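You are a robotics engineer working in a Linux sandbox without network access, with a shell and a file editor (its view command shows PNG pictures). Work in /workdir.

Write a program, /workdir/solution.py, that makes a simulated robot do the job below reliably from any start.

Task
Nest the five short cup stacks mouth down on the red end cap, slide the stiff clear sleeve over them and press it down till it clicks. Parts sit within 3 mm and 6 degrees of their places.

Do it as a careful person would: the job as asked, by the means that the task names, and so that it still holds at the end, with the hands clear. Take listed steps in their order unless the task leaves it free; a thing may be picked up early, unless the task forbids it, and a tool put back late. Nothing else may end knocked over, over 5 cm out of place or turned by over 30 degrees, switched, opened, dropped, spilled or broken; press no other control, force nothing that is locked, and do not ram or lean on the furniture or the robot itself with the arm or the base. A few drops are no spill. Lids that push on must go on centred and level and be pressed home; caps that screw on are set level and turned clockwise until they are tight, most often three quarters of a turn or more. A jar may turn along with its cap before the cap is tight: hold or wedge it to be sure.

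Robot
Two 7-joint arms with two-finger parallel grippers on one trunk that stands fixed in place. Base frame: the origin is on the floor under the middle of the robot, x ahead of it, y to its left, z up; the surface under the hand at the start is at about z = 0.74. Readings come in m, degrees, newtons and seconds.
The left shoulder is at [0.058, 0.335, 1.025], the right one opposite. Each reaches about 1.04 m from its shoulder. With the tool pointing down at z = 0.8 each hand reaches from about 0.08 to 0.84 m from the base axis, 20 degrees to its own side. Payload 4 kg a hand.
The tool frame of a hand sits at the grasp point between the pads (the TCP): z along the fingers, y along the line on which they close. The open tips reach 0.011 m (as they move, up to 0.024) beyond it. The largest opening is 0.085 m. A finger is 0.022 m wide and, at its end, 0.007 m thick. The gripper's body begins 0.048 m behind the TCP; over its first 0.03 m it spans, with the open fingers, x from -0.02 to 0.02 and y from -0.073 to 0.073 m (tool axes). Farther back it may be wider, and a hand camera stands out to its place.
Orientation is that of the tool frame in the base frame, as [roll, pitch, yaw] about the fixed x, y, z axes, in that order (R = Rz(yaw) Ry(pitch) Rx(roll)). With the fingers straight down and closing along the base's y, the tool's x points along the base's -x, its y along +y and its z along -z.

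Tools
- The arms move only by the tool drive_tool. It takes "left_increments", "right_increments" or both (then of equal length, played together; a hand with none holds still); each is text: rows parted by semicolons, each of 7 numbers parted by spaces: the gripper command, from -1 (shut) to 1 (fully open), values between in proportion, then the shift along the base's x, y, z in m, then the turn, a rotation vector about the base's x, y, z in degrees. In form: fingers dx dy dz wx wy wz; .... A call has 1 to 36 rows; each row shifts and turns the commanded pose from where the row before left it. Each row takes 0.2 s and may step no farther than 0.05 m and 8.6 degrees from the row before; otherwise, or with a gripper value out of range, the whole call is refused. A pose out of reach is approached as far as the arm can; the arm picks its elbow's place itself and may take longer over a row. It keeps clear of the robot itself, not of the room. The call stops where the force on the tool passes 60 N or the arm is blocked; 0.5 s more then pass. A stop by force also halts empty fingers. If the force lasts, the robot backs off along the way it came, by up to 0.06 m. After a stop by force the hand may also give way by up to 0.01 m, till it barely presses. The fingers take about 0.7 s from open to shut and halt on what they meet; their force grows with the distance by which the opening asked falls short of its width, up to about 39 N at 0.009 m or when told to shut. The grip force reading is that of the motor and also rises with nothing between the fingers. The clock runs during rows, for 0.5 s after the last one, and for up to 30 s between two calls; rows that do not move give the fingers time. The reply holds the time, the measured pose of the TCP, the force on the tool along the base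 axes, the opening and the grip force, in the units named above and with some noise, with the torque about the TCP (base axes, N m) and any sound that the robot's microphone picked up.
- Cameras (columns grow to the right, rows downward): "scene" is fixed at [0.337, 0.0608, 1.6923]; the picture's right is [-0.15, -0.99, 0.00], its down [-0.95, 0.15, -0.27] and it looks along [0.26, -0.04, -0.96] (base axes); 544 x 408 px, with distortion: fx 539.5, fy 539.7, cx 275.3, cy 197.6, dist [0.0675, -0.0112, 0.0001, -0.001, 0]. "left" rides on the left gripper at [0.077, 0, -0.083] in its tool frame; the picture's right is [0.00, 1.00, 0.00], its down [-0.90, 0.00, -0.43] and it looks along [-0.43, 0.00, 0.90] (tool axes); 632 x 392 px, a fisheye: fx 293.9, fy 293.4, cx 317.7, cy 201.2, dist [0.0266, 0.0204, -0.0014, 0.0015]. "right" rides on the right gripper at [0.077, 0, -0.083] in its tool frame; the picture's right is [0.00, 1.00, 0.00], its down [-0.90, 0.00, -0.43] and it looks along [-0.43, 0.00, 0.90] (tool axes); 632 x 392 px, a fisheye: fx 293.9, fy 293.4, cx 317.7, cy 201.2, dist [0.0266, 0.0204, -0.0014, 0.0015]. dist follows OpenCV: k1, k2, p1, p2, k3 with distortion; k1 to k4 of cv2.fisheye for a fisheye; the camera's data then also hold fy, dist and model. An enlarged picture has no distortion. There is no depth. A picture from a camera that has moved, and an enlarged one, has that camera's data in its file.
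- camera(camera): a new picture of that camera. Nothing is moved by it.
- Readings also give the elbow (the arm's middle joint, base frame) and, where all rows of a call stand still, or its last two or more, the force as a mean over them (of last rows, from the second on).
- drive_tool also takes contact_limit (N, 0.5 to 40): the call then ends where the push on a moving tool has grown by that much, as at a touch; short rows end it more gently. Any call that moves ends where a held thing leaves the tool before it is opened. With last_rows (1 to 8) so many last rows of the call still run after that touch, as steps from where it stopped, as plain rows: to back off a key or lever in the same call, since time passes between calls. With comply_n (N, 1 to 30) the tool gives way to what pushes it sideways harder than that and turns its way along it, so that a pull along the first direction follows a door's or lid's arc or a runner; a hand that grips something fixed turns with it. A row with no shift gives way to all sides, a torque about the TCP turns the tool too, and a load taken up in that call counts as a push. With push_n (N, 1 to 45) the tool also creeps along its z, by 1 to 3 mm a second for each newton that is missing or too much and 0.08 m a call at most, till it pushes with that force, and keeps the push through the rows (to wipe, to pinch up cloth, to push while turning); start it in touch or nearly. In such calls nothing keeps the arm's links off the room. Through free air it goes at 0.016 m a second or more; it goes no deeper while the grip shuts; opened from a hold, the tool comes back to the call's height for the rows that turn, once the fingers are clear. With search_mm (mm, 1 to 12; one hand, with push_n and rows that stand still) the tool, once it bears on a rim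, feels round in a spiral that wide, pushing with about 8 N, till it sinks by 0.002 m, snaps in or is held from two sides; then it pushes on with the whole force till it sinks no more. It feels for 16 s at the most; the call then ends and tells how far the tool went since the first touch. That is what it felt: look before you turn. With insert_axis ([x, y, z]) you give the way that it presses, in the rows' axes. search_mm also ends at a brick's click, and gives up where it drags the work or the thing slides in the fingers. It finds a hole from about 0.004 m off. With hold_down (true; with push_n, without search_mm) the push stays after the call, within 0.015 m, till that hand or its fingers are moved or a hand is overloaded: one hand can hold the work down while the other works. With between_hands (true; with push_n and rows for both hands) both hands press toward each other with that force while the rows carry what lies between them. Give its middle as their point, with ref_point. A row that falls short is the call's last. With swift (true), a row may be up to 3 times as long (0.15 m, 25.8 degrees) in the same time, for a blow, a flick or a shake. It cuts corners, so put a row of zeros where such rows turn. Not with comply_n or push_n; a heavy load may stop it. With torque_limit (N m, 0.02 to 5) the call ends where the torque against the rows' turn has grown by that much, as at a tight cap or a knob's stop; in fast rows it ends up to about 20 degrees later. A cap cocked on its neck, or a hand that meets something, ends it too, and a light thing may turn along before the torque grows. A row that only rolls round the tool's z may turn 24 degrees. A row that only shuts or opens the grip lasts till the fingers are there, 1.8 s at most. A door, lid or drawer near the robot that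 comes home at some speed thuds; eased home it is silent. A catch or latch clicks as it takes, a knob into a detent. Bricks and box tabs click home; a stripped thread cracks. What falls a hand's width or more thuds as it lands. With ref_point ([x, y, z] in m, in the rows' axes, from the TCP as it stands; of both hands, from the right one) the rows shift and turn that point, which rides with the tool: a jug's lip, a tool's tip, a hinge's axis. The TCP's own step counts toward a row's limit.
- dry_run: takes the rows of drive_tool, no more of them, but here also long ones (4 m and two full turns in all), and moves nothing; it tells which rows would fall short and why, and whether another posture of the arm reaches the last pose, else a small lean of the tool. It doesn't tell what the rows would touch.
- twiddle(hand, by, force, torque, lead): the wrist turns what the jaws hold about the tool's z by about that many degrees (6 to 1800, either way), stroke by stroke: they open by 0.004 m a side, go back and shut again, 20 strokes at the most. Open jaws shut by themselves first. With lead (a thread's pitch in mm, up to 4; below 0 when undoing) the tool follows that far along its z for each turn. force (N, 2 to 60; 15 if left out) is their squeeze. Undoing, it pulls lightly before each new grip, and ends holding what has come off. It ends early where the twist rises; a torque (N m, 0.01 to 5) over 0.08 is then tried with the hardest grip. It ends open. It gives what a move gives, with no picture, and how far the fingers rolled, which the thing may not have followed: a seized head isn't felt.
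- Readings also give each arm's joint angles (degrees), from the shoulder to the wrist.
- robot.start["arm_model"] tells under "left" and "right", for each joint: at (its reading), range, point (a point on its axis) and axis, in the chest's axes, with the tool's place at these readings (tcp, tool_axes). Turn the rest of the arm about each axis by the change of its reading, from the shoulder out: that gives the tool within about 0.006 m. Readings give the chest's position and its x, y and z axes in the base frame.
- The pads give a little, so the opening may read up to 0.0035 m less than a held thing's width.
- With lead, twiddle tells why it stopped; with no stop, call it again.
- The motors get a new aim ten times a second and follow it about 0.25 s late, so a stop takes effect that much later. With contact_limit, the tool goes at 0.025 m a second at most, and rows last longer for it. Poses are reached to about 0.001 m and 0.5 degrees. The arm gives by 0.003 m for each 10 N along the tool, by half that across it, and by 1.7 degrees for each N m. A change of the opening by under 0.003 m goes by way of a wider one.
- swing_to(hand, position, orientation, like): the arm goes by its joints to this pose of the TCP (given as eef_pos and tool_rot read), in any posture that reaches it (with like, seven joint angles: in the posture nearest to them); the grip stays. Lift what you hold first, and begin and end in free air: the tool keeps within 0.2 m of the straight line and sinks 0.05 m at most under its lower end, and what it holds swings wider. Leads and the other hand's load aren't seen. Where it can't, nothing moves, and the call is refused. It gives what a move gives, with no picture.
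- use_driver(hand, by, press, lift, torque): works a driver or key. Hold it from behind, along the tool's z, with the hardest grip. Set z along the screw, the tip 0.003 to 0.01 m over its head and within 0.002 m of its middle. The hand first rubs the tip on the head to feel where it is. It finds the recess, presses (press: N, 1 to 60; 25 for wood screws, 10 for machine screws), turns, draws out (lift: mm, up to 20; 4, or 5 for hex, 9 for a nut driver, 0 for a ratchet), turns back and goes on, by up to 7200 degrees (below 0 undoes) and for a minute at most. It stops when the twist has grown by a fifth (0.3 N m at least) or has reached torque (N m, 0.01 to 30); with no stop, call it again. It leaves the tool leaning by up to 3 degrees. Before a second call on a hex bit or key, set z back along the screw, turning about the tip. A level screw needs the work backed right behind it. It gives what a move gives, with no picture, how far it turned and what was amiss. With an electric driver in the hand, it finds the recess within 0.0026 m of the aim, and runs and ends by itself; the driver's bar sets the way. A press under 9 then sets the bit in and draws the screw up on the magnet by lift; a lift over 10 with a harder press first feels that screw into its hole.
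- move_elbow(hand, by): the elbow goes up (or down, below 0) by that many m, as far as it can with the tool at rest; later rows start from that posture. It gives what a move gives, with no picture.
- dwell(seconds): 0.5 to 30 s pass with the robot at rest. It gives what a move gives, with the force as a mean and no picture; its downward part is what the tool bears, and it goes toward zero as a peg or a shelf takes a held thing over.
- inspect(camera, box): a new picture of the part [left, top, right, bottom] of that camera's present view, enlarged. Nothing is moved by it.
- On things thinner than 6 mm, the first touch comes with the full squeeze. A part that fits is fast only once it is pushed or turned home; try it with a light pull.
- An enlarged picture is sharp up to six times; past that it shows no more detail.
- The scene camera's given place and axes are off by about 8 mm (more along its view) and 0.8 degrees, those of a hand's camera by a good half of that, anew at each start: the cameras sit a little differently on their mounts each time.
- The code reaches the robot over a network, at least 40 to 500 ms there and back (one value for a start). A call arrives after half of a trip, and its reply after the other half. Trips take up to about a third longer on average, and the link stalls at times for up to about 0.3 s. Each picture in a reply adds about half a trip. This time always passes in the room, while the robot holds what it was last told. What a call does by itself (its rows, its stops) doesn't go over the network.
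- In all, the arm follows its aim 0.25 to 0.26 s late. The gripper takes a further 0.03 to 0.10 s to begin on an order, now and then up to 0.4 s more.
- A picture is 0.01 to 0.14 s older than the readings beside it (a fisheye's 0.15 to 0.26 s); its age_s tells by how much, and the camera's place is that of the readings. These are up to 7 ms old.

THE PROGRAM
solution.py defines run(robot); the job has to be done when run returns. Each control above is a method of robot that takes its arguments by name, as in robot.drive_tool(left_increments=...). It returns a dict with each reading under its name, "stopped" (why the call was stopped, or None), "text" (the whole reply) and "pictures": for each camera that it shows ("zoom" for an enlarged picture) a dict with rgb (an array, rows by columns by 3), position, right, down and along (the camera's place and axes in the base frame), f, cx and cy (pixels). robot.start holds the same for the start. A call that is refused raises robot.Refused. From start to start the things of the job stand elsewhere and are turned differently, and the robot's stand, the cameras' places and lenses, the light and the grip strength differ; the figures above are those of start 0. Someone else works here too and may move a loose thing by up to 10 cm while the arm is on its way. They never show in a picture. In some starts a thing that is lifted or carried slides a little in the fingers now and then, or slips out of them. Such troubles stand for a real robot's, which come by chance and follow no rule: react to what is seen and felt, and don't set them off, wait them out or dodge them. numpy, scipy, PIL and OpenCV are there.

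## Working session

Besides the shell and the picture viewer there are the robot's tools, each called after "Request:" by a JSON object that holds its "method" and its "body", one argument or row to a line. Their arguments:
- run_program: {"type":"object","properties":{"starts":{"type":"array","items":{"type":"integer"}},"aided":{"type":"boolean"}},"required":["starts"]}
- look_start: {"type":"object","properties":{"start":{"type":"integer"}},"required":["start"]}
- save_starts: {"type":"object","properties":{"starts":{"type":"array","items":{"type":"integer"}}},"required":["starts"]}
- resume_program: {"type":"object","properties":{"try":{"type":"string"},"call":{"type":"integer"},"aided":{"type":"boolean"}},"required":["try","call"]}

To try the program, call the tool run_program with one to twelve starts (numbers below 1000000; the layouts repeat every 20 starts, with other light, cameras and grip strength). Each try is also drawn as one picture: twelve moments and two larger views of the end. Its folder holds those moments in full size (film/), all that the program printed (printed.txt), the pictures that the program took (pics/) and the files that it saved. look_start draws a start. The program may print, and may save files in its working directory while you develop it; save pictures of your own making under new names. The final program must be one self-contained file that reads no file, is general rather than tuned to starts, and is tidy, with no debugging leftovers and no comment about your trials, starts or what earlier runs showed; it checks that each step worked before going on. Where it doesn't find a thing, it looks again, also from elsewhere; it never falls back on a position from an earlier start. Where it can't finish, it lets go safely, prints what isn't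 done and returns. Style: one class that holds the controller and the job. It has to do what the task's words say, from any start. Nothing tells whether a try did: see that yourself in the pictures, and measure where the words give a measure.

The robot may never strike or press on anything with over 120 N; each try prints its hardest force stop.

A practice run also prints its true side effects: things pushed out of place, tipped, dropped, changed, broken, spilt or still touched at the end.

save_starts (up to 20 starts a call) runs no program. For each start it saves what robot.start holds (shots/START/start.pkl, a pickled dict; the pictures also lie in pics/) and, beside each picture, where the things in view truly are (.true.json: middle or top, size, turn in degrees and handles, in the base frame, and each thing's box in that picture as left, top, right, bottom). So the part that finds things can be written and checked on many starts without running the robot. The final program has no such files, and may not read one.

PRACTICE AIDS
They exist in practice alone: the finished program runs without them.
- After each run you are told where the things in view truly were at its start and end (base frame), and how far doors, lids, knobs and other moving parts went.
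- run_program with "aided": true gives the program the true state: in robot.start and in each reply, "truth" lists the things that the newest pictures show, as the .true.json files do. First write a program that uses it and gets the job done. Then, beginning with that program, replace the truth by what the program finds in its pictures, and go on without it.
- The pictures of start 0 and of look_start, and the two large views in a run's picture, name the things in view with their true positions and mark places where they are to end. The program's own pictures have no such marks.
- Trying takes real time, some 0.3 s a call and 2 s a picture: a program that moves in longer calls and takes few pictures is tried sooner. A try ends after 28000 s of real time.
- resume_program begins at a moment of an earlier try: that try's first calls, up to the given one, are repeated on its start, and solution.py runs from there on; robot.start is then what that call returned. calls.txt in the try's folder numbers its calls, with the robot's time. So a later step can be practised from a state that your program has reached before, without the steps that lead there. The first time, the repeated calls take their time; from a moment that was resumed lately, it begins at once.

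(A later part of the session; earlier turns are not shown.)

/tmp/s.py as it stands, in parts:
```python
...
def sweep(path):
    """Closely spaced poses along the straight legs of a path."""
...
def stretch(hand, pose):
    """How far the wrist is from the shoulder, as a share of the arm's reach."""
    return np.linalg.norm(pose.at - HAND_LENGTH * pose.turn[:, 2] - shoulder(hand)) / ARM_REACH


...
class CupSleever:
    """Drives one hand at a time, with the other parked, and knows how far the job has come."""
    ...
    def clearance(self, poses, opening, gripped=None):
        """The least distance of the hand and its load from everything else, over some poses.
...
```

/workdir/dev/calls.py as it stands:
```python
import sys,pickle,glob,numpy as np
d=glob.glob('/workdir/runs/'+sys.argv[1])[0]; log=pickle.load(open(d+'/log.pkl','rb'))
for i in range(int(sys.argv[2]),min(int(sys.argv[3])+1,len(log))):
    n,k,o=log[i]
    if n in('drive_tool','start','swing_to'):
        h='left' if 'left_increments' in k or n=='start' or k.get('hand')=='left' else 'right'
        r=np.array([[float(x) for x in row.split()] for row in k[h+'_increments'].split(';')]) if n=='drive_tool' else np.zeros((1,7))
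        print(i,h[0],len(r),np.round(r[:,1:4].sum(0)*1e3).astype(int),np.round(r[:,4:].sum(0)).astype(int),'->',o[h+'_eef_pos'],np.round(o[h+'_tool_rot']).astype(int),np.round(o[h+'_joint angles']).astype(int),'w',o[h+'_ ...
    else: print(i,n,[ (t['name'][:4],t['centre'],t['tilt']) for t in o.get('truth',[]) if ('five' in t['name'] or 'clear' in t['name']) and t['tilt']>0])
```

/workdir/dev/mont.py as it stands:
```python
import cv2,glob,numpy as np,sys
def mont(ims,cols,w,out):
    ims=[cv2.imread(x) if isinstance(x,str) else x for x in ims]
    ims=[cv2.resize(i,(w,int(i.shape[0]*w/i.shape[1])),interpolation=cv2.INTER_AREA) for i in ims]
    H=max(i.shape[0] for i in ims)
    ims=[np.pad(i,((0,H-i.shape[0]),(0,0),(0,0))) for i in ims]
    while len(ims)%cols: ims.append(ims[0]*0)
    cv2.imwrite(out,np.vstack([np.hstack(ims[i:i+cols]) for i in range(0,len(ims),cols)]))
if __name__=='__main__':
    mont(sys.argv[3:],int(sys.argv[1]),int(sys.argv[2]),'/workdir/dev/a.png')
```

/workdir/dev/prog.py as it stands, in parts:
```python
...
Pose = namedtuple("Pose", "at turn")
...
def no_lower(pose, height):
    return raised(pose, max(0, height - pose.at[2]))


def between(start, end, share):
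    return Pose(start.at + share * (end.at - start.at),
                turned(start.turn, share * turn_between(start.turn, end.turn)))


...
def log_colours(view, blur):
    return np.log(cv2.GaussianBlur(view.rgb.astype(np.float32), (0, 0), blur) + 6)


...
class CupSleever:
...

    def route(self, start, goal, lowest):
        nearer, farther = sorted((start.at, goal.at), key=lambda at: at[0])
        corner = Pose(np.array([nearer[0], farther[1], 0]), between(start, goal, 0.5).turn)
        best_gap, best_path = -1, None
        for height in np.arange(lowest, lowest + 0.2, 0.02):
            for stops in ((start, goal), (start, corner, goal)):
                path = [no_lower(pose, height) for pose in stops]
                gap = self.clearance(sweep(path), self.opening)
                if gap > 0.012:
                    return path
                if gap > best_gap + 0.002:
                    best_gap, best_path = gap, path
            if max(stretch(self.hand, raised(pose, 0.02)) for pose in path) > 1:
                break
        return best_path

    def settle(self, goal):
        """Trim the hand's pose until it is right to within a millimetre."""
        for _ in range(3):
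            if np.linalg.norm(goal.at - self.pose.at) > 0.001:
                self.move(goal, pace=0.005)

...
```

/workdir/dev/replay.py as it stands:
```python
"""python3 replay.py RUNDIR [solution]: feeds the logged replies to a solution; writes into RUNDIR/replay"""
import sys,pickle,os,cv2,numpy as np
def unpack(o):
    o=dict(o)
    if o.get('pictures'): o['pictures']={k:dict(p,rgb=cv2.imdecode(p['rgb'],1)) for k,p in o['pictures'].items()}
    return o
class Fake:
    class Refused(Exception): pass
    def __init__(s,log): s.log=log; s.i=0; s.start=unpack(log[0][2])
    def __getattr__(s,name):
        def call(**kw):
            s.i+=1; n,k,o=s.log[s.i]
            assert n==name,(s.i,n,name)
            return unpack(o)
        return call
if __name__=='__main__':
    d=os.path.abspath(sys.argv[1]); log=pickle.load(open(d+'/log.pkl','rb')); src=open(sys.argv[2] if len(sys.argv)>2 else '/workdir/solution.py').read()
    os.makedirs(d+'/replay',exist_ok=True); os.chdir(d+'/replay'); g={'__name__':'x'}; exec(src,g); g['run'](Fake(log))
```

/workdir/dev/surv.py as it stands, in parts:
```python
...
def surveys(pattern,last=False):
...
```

Request:
{"method": "run_program", "body": {
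  "starts": [2,3,5,11,13,16],
  "aided": true
}}

```text
start 2: the program ran to its end; ended at 266 s after 125 calls; force stops 0; side effects: none; picture: runs/012_start2/film.png
truly, at the start (base frame, m): five-cup stack middle [0.565, 0.148, 0.773], turned 110.0 degrees; five-cup stack middle [0.619, 0.294, 0.773], turned -115.0 degrees; five-cup stack middle [0.685, 0.145, 0.773], turned -24.0 degrees; five-cup stack middle [0.722, 0.232, 0.773], turned 67.0 degrees; five-cup stack middle [0.515, -0.148, 0.773], turned 13.0 degrees; stiff clear sleeve middle [0.648, -0.145, 0.819], turned 107.0 degrees; red scrap tray middle [0.385, 0.49, 0.751], turned -90.0 degrees; red sleeve end cap middle [0.67, -0.015, 0.756], turned -90.0 degrees; brass cone nut middle [0.385, 0.61, 0.861], turned -90.0 degrees; nylon pilot cone middle [0.385, 0.61, 0.835], turned -90.0 degrees; new curling die middle [0.385, 0.61, 0.81], turned -90.0 degrees
truly, at the end (base frame, m): five-cup stack middle [0.565, 0.148, 0.773], turned 110.0 degrees; five-cup stack middle [0.619, 0.294, 0.773], turned -115.0 degrees; five-cup stack middle [0.685, 0.145, 0.773], turned -24.0 degrees; five-cup stack middle [0.508, 0.106, 0.763], turned -99.0 degrees; five-cup stack middle [0.515, -0.148, 0.773], turned 13.0 degrees; stiff clear sleeve middle [0.543, -0.058, 0.768], turned -112.0 degrees; brass cone nut middle [0.385, 0.61, 0.861], turned -90.0 degrees; nylon pilot cone middle [0.385, 0.61, 0.835], turned -90.0 degrees; new curling die middle [0.385, 0.61, 0.81], turned -90.0 degrees; red scrap tray middle [0.385, 0.49, 0.751], turned -90.0 degrees; red hose plug middle [0.415, -0.562, 0.748], turned -180.0 degrees; blue hose plug middle [0.495, -0.557, 0.748], turned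 -180.0 degrees; yellow hose plug middle [0.335, -0.552, 0.748], turned -180.0 degrees; curling punch leaflet middle [0.653, 0.65, 0.873], turned -90.0 degrees; worn curling die middle [0.385, 0.715, 0.748], turned -78.0 degrees

start 3: the program ran to its end; ended at 272 s after 145 calls; force stops 0; side effects: none; picture: runs/012_start3/film.png
truly, at the start (base frame, m): five-cup stack middle [0.517, -0.026, 0.773], turned 109.0 degrees; five-cup stack middle [0.662, 0.184, 0.773], turned -29.0 degrees; five-cup stack middle [0.644, 0.073, 0.773], turned -37.0 degrees; five-cup stack middle [0.853, 0.198, 0.773], turned -12.0 degrees; five-cup stack middle [0.582, -0.301, 0.773], turned 179.0 degrees; stiff clear sleeve middle [0.632, -0.157, 0.819], turned -11.0 degrees; red sleeve end cap middle [0.67, -0.065, 0.756], turned -90.0 degrees; sleeving leaflet middle [0.874, -0.065, 0.873], turned -90.0 degrees; blue hose plug middle [0.495, -0.607, 0.748], turned -180.0 degrees
truly, at the end (base frame, m): five-cup stack middle [0.511, 0.052, 0.763], turned 143.0 degrees; five-cup stack middle [0.671, -0.266, 0.763], turned 11.0 degrees; five-cup stack middle [0.612, -0.015, 0.773], turned -67.0 degrees; five-cup stack middle [0.853, 0.198, 0.773], turned -12.0 degrees; five-cup stack middle [0.582, -0.301, 0.773], turned 179.0 degrees; stiff clear sleeve middle [0.552, -0.155, 0.768], turned 180.0 degrees; brass cone nut middle [0.385, 0.56, 0.861], turned -90.0 degrees; nylon pilot cone middle [0.385, 0.56, 0.835], turned -90.0 degrees; new curling die middle [0.385, 0.56, 0.81], turned -90.0 degrees; red scrap tray middle [0.385, 0.44, 0.751], turned -90.0 degrees; curling punch leaflet middle [0.653, 0.6, 0.873], turned -90.0 degrees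; red hose plug middle [0.415, -0.612, 0.748], turned -180.0 degrees; blue hose plug middle [0.495, -0.607, 0.748], turned -180.0 degrees; yellow hose plug middle [0.335, -0.602, 0.748], turned -180.0 degrees; worn curling die middle [0.385, 0.665, 0.748], turned -78.0 degrees

start 5: the program ran to its end; ended at 302 s after 148 calls; force stops 0; side effects: none; picture: runs/012_start5/film.png
truly, at the start (base frame, m): five-cup stack middle [0.545, 0.121, 0.773], turned -4.0 degrees; five-cup stack middle [0.657, 0.187, 0.773], turned -139.0 degrees; five-cup stack middle [0.554, -0.035, 0.773], turned 30.0 degrees; five-cup stack middle [0.653, 0.088, 0.773], turned -167.0 degrees; five-cup stack middle [0.552, -0.296, 0.773], turned 141.0 degrees; stiff clear sleeve middle [0.669, -0.219, 0.819], turned 50.0 degrees; blue hose plug middle [0.495, -0.607, 0.748], turned -180.0 degrees; red hose plug middle [0.415, -0.612, 0.748], turned -180.0 degrees; yellow hose plug middle [0.335, -0.602, 0.748], turned -180.0 degrees; red sleeve end cap middle [0.67, -0.065, 0.756], turned -90.0 degrees
truly, at the end (base frame, m): five-cup stack middle [0.545, 0.121, 0.773], turned -4.0 degrees; five-cup stack middle [0.547, 0.026, 0.763], turned 116.0 degrees; five-cup stack middle [0.527, -0.113, 0.763], turned 161.0 degrees; five-cup stack middle [0.653, 0.088, 0.773], turned -167.0 degrees; five-cup stack middle [0.552, -0.296, 0.773], turned 141.0 degrees; stiff clear sleeve middle [0.607, -0.253, 0.768], turned -135.0 degrees; brass cone nut middle [0.385, 0.56, 0.861], turned -90.0 degrees; nylon pilot cone middle [0.385, 0.56, 0.835], turned -90.0 degrees; new curling die middle [0.385, 0.56, 0.81], turned -90.0 degrees; red scrap tray middle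 [0.385, 0.44, 0.751], turned -90.0 degrees; curling punch leaflet middle [0.653, 0.6, 0.873], turned -90.0 degrees; red hose plug middle [0.415, -0.612, 0.748], turned -180.0 degrees; blue hose plug middle [0.495, -0.607, 0.748], turned -180.0 degrees; yellow hose plug middle [0.335, -0.602, 0.748], turned -180.0 degrees; worn curling die middle [0.385, 0.665, 0.748], turned -78.0 degrees

start 11: the program ran to its end; ended at 311 s after 144 calls; force stops 0; side effects: tube cups3 on the floor; picture: runs/012_start11/film.png
truly, at the start (base frame, m): five-cup stack middle [0.46, 0.152, 0.773], turned -101.0 degrees; five-cup stack middle [0.535, 0.283, 0.773], turned 116.0 degrees; five-cup stack middle [0.689, 0.266, 0.773], turned -3.0 degrees; five-cup stack middle [0.766, 0.382, 0.773], turned 26.0 degrees; five-cup stack middle [0.553, -0.076, 0.773], turned 113.0 degrees; stiff clear sleeve middle [0.536, 0.064, 0.819], turned 97.0 degrees; sleeving leaflet middle [0.791, -0.024, 0.873], turned -91.0 degrees; red sleeve end cap middle [0.62, 0.085, 0.756], turned -90.0 degrees; red scrap tray middle [0.335, 0.59, 0.751], turned -90.0 degrees; nylon pilot cone middle [0.335, 0.71, 0.835], turned -90.0 degrees; curling punch leaflet middle [0.604, 0.75, 0.873], turned -90.0 degrees
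truly, at the end (base frame, m): five-cup stack middle [0.455, 0.15, 0.773], turned -103.0 degrees; five-cup stack middle [0.534, -0.103, 0.763], turned -53.0 degrees; five-cup stack middle [0.281, 0.016, 0.023], turned 124.0 degrees; five-cup stack middle [0.766, 0.382, 0.773], turned 26.0 degrees; five-cup stack middle [0.578, -0.124, 0.773], turned 129.0 degrees; stiff clear sleeve middle [0.553, 0.042, 0.768], turned 4.0 degrees; blue hose plug middle [0.445, -0.457, 0.748], turned -180.0 degrees; red hose plug middle [0.365, -0.462, 0.748], turned -180.0 degrees; brass cone nut middle [0.335, 0.71, 0.861], turned -90.0 degrees; nylon pilot cone middle [0.335, 0.71, 0.835], turned -90.0 degrees; yellow hose plug middle [0.285, -0.452, 0.748], turned -180.0 degrees; red scrap tray middle [0.335, 0.59, 0.751], turned -90.0 degrees; new curling die middle [0.335, 0.71, 0.81], turned -90.0 degrees; curling punch leaflet middle [0.604, 0.75, 0.873], turned -90.0 degrees

start 13: the program ran to its end; ended at 314 s after 143 calls; force stops 0; side effects: none; picture: runs/012_start13/film.png
truly, at the start (base frame, m): five-cup stack middle [0.518, 0.038, 0.773], turned -22.0 degrees; five-cup stack middle [0.654, 0.191, 0.773], turned -160.0 degrees; five-cup stack middle [0.652, 0.023, 0.773], turned 133.0 degrees; five-cup stack middle [0.691, 0.106, 0.773], turned 17.0 degrees; five-cup stack middle [0.583, -0.182, 0.773], turned -56.0 degrees; stiff clear sleeve middle [0.675, -0.349, 0.819], turned 38.0 degrees; red scrap tray middle [0.385, 0.39, 0.751], turned -90.0 degrees; red sleeve end cap middle [0.67, -0.115, 0.756], turned -90.0 degrees; brass cone nut middle [0.385, 0.51, 0.861], turned -90.0 degrees
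truly, at the end (base frame, m): five-cup stack middle [0.518, 0.038, 0.773], turned -22.0 degrees; five-cup stack middle [0.654, 0.191, 0.773], turned -160.0 degrees; five-cup stack middle [0.652, 0.023, 0.773], turned 133.0 degrees; five-cup stack middle [0.579, -0.051, 0.763], turned 166.0 degrees; five-cup stack middle [0.515, -0.103, 0.763], turned 79.0 degrees; stiff clear sleeve middle [0.606, -0.307, 0.768], turned -45.0 degrees; brass cone nut middle [0.385, 0.51, 0.861], turned -90.0 degrees; nylon pilot cone middle [0.385, 0.51, 0.835], turned -90.0 degrees; new curling die middle [0.385, 0.51, 0.81], turned -90.0 degrees; red scrap tray middle [0.385, 0.39, 0.751], turned -90.0 degrees; curling punch leaflet middle [0.653, 0.55, 0.873], turned -90.0 degrees; worn curling die middle [0.385, 0.615, 0.748], turned -78.0 degrees; red hose plug middle [0.415, -0.662, 0.748], turned -180.0 degrees; blue hose plug middle [0.495, -0.657, 0.748], turned -180.0 degrees; yellow hose plug middle [0.335, -0.652, 0.748], turned -180.0 degrees

start 16: the program ran to its end; ended at 316 s after 144 calls; force stops 0; side effects: none; picture: runs/012_start16/film.png
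truly, at the start (base frame, m): five-cup stack middle [0.565, 0.171, 0.773], turned -84.0 degrees; five-cup stack middle [0.641, 0.27, 0.773], turned -10.0 degrees; five-cup stack middle [0.651, 0.154, 0.773], turned -67.0 degrees; five-cup stack middle [0.749, 0.26, 0.773], turned 147.0 degrees; five-cup stack middle [0.552, 0.089, 0.773], turned -14.0 degrees; stiff clear sleeve middle [0.619, -0.117, 0.819], turned 107.0 degrees; red sleeve end cap middle [0.67, 0.035, 0.756], turned -90.0 degrees; red scrap tray middle [0.385, 0.54, 0.751], turned -90.0 degrees; brass cone nut middle [0.385, 0.66, 0.861], turned -90.0 degrees; nylon pilot cone middle [0.385, 0.66, 0.835], turned -90.0 degrees; new curling die middle [0.385, 0.66, 0.81], turned -90.0 degrees; sleeving leaflet middle [0.844, -0.016, 0.873], turned -95.0 degrees
truly, at the end (base frame, m): five-cup stack middle [0.565, 0.171, 0.773], turned -84.0 degrees; five-cup stack middle [0.673, -0.177, 0.763], turned 95.0 degrees; five-cup stack middle [0.651, 0.154, 0.773], turned -67.0 degrees; five-cup stack middle [0.553, -0.127, 0.763], turned 39.0 degrees; five-cup stack middle [0.552, 0.089, 0.773], turned -14.0 degrees; stiff clear sleeve middle [0.548, -0.05, 0.768], turned -90.0 degrees; brass cone nut middle [0.385, 0.66, 0.861], turned -90.0 degrees; nylon pilot cone middle [0.385, 0.66, 0.835], turned -90.0 degrees; red hose plug middle [0.415, -0.512, 0.748], turned -180.0 degrees; new curling die middle [0.385, 0.66, 0.81], turned -90.0 degrees; blue hose plug middle [0.495, -0.507, 0.748], turned -180.0 degrees; red scrap tray middle [0.385, 0.54, 0.751], turned -90.0 degrees; yellow hose plug middle [0.335, -0.502, 0.748], turned -180.0 degrees; curling punch leaflet middle [0.654, 0.7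, 0.873], turned -90.0 degrees; worn curling die middle [0.385, 0.765, 0.748], turned -78.0 degrees
```

```bash
cd /workdir; grep -v "ring \|cand" runs/012_start11/trace.txt | cut -c1-190 | sed -n '/tipped/,$p' | head -30; python3 dev/calls.py '012_start11' 100 130 | cut -c1-200 | grep -v "inspect"; grep -h swing runs/012_start{2,3}/trace.txt | head
```

```text
[ 53 122.3]    tipped [ 0.  0. 10.] -> [649.9 161.6 767.3] [ 3.8 -9.2  0. ] grip 0.023 z [ 6.8 -3.9 -6.2] [-0.5  6.5 -7.6] x [ 5.4 -3.   7.9] [ 4.5 -6.7 -5.9]
[ 53 122.3] pick left nested 0
[ 64 140.9]    width 0.0564 force 14.7 joints [8.9, 35.5, -26.0, 132.7, -15.2, -39.4, 23.1]
[ 68 151.8]    ! None stopped in row 9 (left hand): the force on the tool changed by as much [0.6409, 0.1829, 0.77] [0.4, 0.2, 0.2]
[ 73 164.2]    swing left [-19.8, 9.9, 2.5, 91.3, -1.6, 76.1, 22.4] None
[ 74 164.2]    dry left hand would fall short: row 6 (row 6: joint 6 at its end (1 is at the shoulder); short by 0.004 m and 0.0 degrees; another posture of th
[ 75 164.2]    dry every row is in reach
[ 75 164.2]    tipped [ 0.  0. 10.] -> [543.4 118.5 757.3] [ 3.8 -9.2 -1.3] grip 0.017 z [ 7.8  1.  -6.2] [-2.7  6.6 -7. ] x [6.1 0.8 7.9] [ 2.7 -6.5 -7.1]
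[ 75 164.2] pick left nested 0
[ 87 185.9]    width 0.0405 force 4.4 joints [68.8, 66.3, 1.8, 63.7, 70.5, 45.5, -112.3]
[ 92 197.4]    ! None stopped in row 7 (right hand): the force on the tool changed by as muc [0.5378, 0.1351, 0.7637] [-0.1, -0.2, 1.2]
[ 97 212.0]    swing right [-21.5, 9.8, 0.5, 91.5, -1.5, 75.9, 22.5] None
[ 98 212.0]    dry every row is in reach
[ 98 212.0]    tipped [ 0.  0. 10.] -> [445.2  -2.3 757.3] [-3.8  9.2 -1.3] grip 0.017 z [ 6.3  3.4 -6.9] [ 3.  -7.2 -6.3] x [6.1 3.3 7.2] [-2.4  5.8 -7.8]
[ 98 212.0] pick right nested 0
[110 234.9]    width 0.0409 force 3.3 joints [47.8, 67.5, -1.3, 55.0, 50.1, 19.9, -61.4]
[112 240.1]    ! None stopped in row 13 (right hand): the held thing left the tool; the comm [0.5364, 0.0829, 0.8362] [0.7, 0.8, -0.6]
[112 240.1] trouble the cup stack slipped out of the fingers
[112 240.1] back_off right nested 0
[112 240.1] put_down right nested 0
[113 242.2]    ! thud  [0.5372, 0.0826, 0.8362] [0.4, -1.0, 0.2]
[117 250.9] LAID
[117 250.9] survey right nested 0
[144 311.0] cpu 33.812828689
100 r 8 [261   0   0] [  6 -21  14] -> [0.69, 0.266, 0.9488] [-180  -46   28] [ 43  58 -15  49  46  36 -46] w 0.0641 0.1   
101 r 4 [  1   1 -98] [0 0 0] -> [0.6894, 0.2657, 0.8524] [-180  -46   28] [ 46  64  -6  54  49  24 -57] w 0.0641 0.1   
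102 camera [('five', [0.534, 0.15, 0.763], 99), ('stif', [0.621, 0.233, 0.768], 90)]
104 r 2 [  0   0 -16] [0 0 0] -> [0.6905, 0.2668, 0.8347] [180 -46  29] [ 46  65  -5  54  50  24 -58] w 0.0641 0.1   
105 r 13 [ -1  -1 -46] [0 0 0] -> [0.6902, 0.267, 0.7891] [-180  -46   28] [ 48  69  -1  54  50  19 -62] w 0.0641 0.0   
107 r 2 [-1 -1  0] [0 0 0] -> [0.6897, 0.2654, 0.7899] [180 -46  29] [ 48  69   0  55  50  19 -62] w 0.0641 0.0   
108 r 4 [0 0 0] [0 0 0] -> [0.6898, 0.2653, 0.79] [180 -46  29] [ 48  69   0  55  50  19 -62] w 0.0409 3.1   
110 r 4 [ 0  0 12] [0 0 0] -> [0.6896, 0.2642, 0.8015] [180 -46  29] [ 48  68  -1  55  50  20 -61] w 0.0409 3.3   
111 r 3 [ 0  0 34] [0 0 0] -> [0.6902, 0.2649, 0.8361] [180 -46  29] [ 47  65  -4  55  49  23 -58] w 0.0409 3.4   
112 r 19 [-240 -282    0] [-98  35  62] -> [0.5364, 0.0829, 0.8362] [162  17  79] [ 43  62 -24  53  45  82  12] w 0.0384 0.1  e commanded pose is now the measured one 
113 r 4 [0 0 0] [0 0 0] -> [0.5372, 0.0826, 0.8362] [161  17  79] [ 43  62 -24  53  45  81  12] w 0.0642 0.1 thud  
114 r 4 [ 0  0 20] [0 0 0] -> [0.537, 0.0826, 0.856] [161  17  79] [ 44  60 -24  52  45  83  13] w 0.0642 0.1   
115 r 4 [ 0  0 93] [0 0 0] -> [0.5373, 0.0814, 0.9504] [161  17  79] [ 44  56 -24  44  43  94  20] w 0.0642 0.1   
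116 r 16 [-107 -551  118] [ 29  -4 -79] -> [0.4285, -0.4676, 1.066] [-180   -3    0] [-27  10  -6  92   0  75  21] w 0.0853 0.1   
117 r 2 [ 2 -2  3] [0 0 0] -> [0.4298, -0.4698, 1.0698] [-180   -3    0] [-27  10  -6  91   0  76  21] w 0.0853 0.1   
118 r 9 [ 30 284 -11] [  0 -22   0] -> [0.459, -0.1878, 1.0599] [180 -25   0] [  1   2 -27 107  17  50 -37] w 0.0853 0.1   
119 camera [('five', [0.534, -0.103, 0.763], 99), ('five', [0.281, 0.016, 0.023], 99), ('stif', [0.553, 0.042, 0.768], 90)]
120 r 5 [121  52  -1] [  0 -10   0] -> [0.5814, -0.1344, 1.0581] [180 -35   0] [  9  17 -27  97  39  44 -56] w 0.0853 0.1   
121 camera [('five', [0.534, -0.103, 0.763], 99), ('five', [0.281, 0.016, 0.023], 99), ('stif', [0.553, 0.042, 0.768], 90)]
122 r 6 [-92 169   1] [0 5 0] -> [0.4893, 0.0343, 1.0565] [-180  -30    0] [ 34  24 -28  85  42  63 -75] w 0.0853 0.0   
123 camera [('five', [0.534, -0.103, 0.763], 99), ('five', [0.281, 0.016, 0.023], 99), ('stif', [0.553, 0.042, 0.768], 90)]
124 r 14 [ -59 -504   12] [ 0 27  0] -> [0.4309, -0.4703, 1.0706] [-180   -3    0] [-30  10  -9  91   0  76  21] w 0.0853 0.0   
125 l 5 [  30 -115  -10] [  0 -22   0] -> [0.4597, 0.3549, 1.0581] [180 -25   0] [-12  -3  -6 113  -4  46   8] w 0.0852 0.0   
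126 camera [('five', [0.534, -0.103, 0.763], 99), ('five', [0.281, 0.016, 0.023], 99), ('stif', [0.553, 0.042, 0.768], 90)]
127 l 5 [120 -50   1] [  0 -10   0] -> [0.5808, 0.3045, 1.0586] [180 -35   0] [ -4   8  -9 106   8  31 -10] w 0.0852 0.1   
128 camera [('five', [0.534, -0.103, 0.763], 99), ('five', [0.281, 0.016, 0.023], 99), ('stif', [0.553, 0.042, 0.768], 90)]
129 l 6 [ -91 -170    0] [0 5 0] -> [0.4902, 0.1342, 1.0607] [-180  -30    0] [ 21   7 -16 105  27  47 -52] w 0.0852 0.1   
130 camera [('five', [0.534, -0.103, 0.763], 99), ('five', [0.281, 0.016, 0.023], 99), ('stif', [0.553, 0.042, 0.768], 90)]
[  2  11.2]    swing left [-22.1, 9.9, -0.8, 91.1, -0.6, 76.3, 21.4] None
[  4  22.9]    swing right [-22.2, 9.9, -0.7, 91.2, -0.8, 76.3, 21.5] None
[ 24  57.5]    swing left [-21.6, 9.9, -0.1, 91.2, -0.8, 76.2, 21.9] None
[ 97 196.9]    swing right [-20.5, 10.0, 1.8, 91.2, -1.7, 76.2, 22.5] None
[  2  11.6]    swing left [-23.4, 10.0, -2.1, 91.0, -0.7, 76.3, 21.7] None
[  4  22.1]    swing right [-22.8, 10.0, -1.1, 91.1, -1.0, 76.4, 21.8] None
[ 24  52.5]    swing left [-22.1, 9.8, -0.6, 91.1, -0.9, 76.2, 21.9] None
[ 95 182.8]    swing left [-23.5, 9.8, -2.0, 91.5, -0.8, 75.7, 21.8] None
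```

View /workdir/runs/012_start11/film.png

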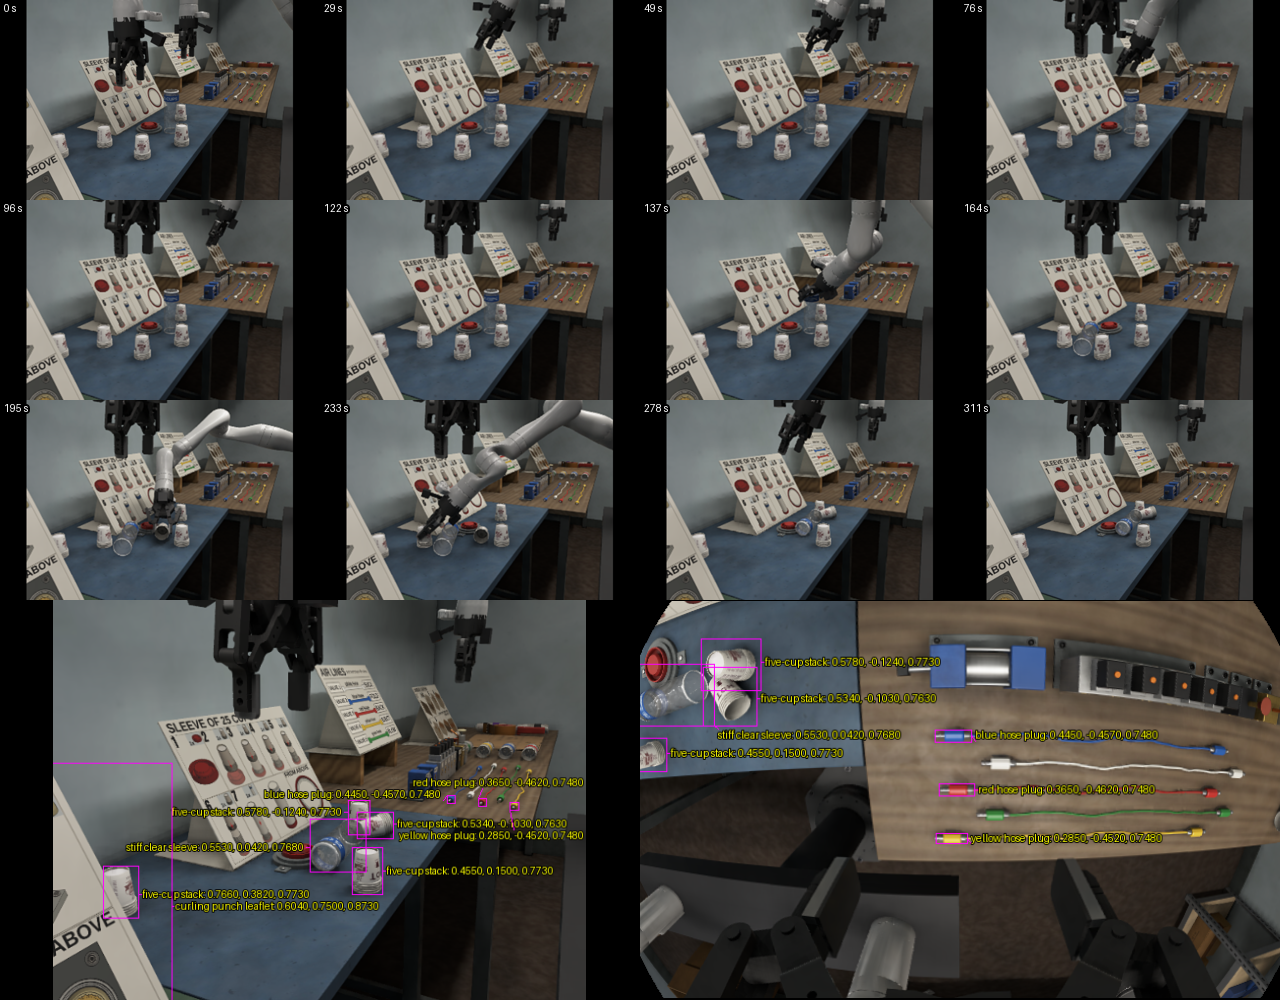

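```bash
cd /workdir/dev; cat > /tmp/dbg.py <<'E'
_ro=CupSleever.route
def ro(self,start,goal,lowest):
    p=_ro(self,start,goal,lowest)
    g=self.clearance(sweep(p),self.opening)
    if g<0.012: print(_STATE['n'],'gap',round(g,4),'stops',len(p),'z',round(p[0].at[2],3),'stretch',round(max(stretch(self.hand,q) for q in sweep(p)),3))
    return p
CupSleever.route=ro
E
cat ../solution.py /tmp/dbg.py > /tmp/s.py; for s in 11 3; do timeout 300 python3 replay.py ../runs/012_start$s /tmp/s.py 2>&1 | head -8 | cut -c1-200; echo; done;  grep -v "ring \|cand" ../runs/012_start3/trace.txt | cut -c1-190 | sed -n '/tipped/,$p' | head -30
```

```text
111 gap 0.0 stops 2 z 0.836 stretch 0.924

111 gap 0.0 stops 2 z 0.836 stretch 0.854

[ 53  99.4]    tipped [ 0.  0. 10.] -> [ 548.4 -231.8  767.8] [ -0. -10.   0.] grip 0.023 z [ 7.5  2.3 -6.2] [ 2.   6.2 -7.6] x [5.9 1.8 7.9] [ 1.6 -7.9 -5.9]
[ 53  99.4] pick left nested 0
[ 65 115.3]    width 0.0559 force 11.3 joints [16.0, 35.2, 0.1, 123.9, 2.2, -31.3, -1.1]
[ 69 125.3]    ! None stopped in row 9 (right hand): the force on the tool changed by as muc [0.5491, -0.2091, 0.7702] [0.6, 0.5, -0.5]
[ 74 133.8]    dry every row is in reach
[ 74 133.8]    tipped [ 0.  0. 10.] -> [508.   86.1 757.9] [ 0.   9.9 -1.3] grip 0.017 z [ 4.7 -6.3 -6.2] [-0.  -7.1 -7. ] x [ 3.7 -4.9  7.9] [-0.   7.  -7.1]
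[ 74 133.8] pick right nested 0
[ 86 149.9]    width 0.0404 force 3.4 joints [-11.9, 70.5, -59.2, 124.2, -19.3, -42.5, 75.1]
[ 90 160.1]    ! None stopped in row 7 (left hand): the force on the tool changed by as much [0.5083, 0.0691, 0.7639] [0.7, -0.1, 0.6]
[ 95 182.8]    swing left [-23.5, 9.8, -2.0, 91.5, -0.8, 75.7, 21.8] None
[ 96 182.8]    dry every row is in reach
[ 96 182.8]    tipped [ 0.  0. 10.] -> [ 657.  -233.9  757.9] [-3.8  9.2 -1.3] grip 0.017 z [ 7.7  1.5 -6.2] [ 2.7 -6.6 -7. ] x [6.1 1.1 7.9] [-2.7  6.5 -7.1]
[ 96 182.8] pick left nested 0
[110 202.4]    width 0.0405 force 3.0 joints [57.3, 62.9, 10.2, 73.4, 82.0, 25.7, -117.2]
[114 212.3]    ! None stopped in row 9 (right hand): the force on the tool changed by as muc [0.6619, -0.2507, 0.7638] [0.4, -0.6, 0.0]
[118 221.5] LAID
[118 221.5] survey right nested 0
[145 272.4] cpu 35.227414075
```

```bash
cd /workdir/dev; python3 - <<'E'
s=open('prog.py').read()
def block(start,end,new):
    global s
    i=s.index(start); j=s.index(end,i)
    s=s[:i]+new+s[j:]
block('    def route(','    def settle(','''    def route(self, start, goal, lowest):
        """The lowest path within reach that is clear, or else the clearest."""
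        turn = between(start, goal, 0.5).turn
        corners = [Pose(np.array([first.at[0], second.at[1], 0]), turn)
                   for first, second in ((start, goal), (goal, start))]
        ways = [(start, goal), *((start, corner, goal) for corner in corners)]
        best_gap, best_path = -1, [no_lower(pose, lowest) for pose in ways[0]]
        for height, stops in product(np.arange(lowest, lowest + 0.25, 0.02), ways):
            path = [no_lower(pose, height) for pose in stops]
            poses = sweep(path)
            if max(stretch(self.hand, pose) for pose in poses) < 1.01:
                gap = self.clearance(poses, self.opening)
                if gap > 0.012:
                    return path
                if gap > best_gap + 0.002 or best_gap < 0.001:
                    best_gap, best_path = gap, path
        if self.load and 0 <= best_gap < 0.001:
            raise RuntimeError(f"there is no clear way for the {self.load.shape.name}")
        return best_path

''')
open('prog.py','w').write(s)
E
cat > t7.py <<'E'
import pickle
from surv import *
S=[x for p in ('011_start8','012*') for x in surveys(p,last=True)]+[x for x in surveys('009_start107')][1:2]
S+=[x for p in ('008*','009*') for x in list(surveys(p))[:2] if x[0]!='009_start107']
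print([(x[0],x[1]) for x in S])
pickle.dump([(n,c,[tuple(s._replace(view=tuple(s.view))) for s in si],cap,t) for n,c,si,cap,t in S],open('/tmp/surv.pkl','wb'))
from mont import mont
ims=[]
for n,c,si,cap,t in S[:6]:
    x=si[5] if n!='011_start8' else si[4]
    lc=log_colours(x.view,0.7); 
    ims+=[x.view.rgb,(np.dstack([x.blue,x.pale,np.maximum(x.red,0.4*(1-x.seen))])*255).astype(np.uint8)]
mont(ims,4,470,'a.png')
E
python3 t7.py
```

```text
[('011_start8', 119), ('012_start11', 117), ('012_start13', 116), ('012_start16', 117), ('012_start2', 98), ('012_start3', 118), ('012_start5', 120), ('009_start107', 119), ('008_start100', 40), ('008_start111', 40), ('009_start102', 39), ('009_start103', 40)]
```

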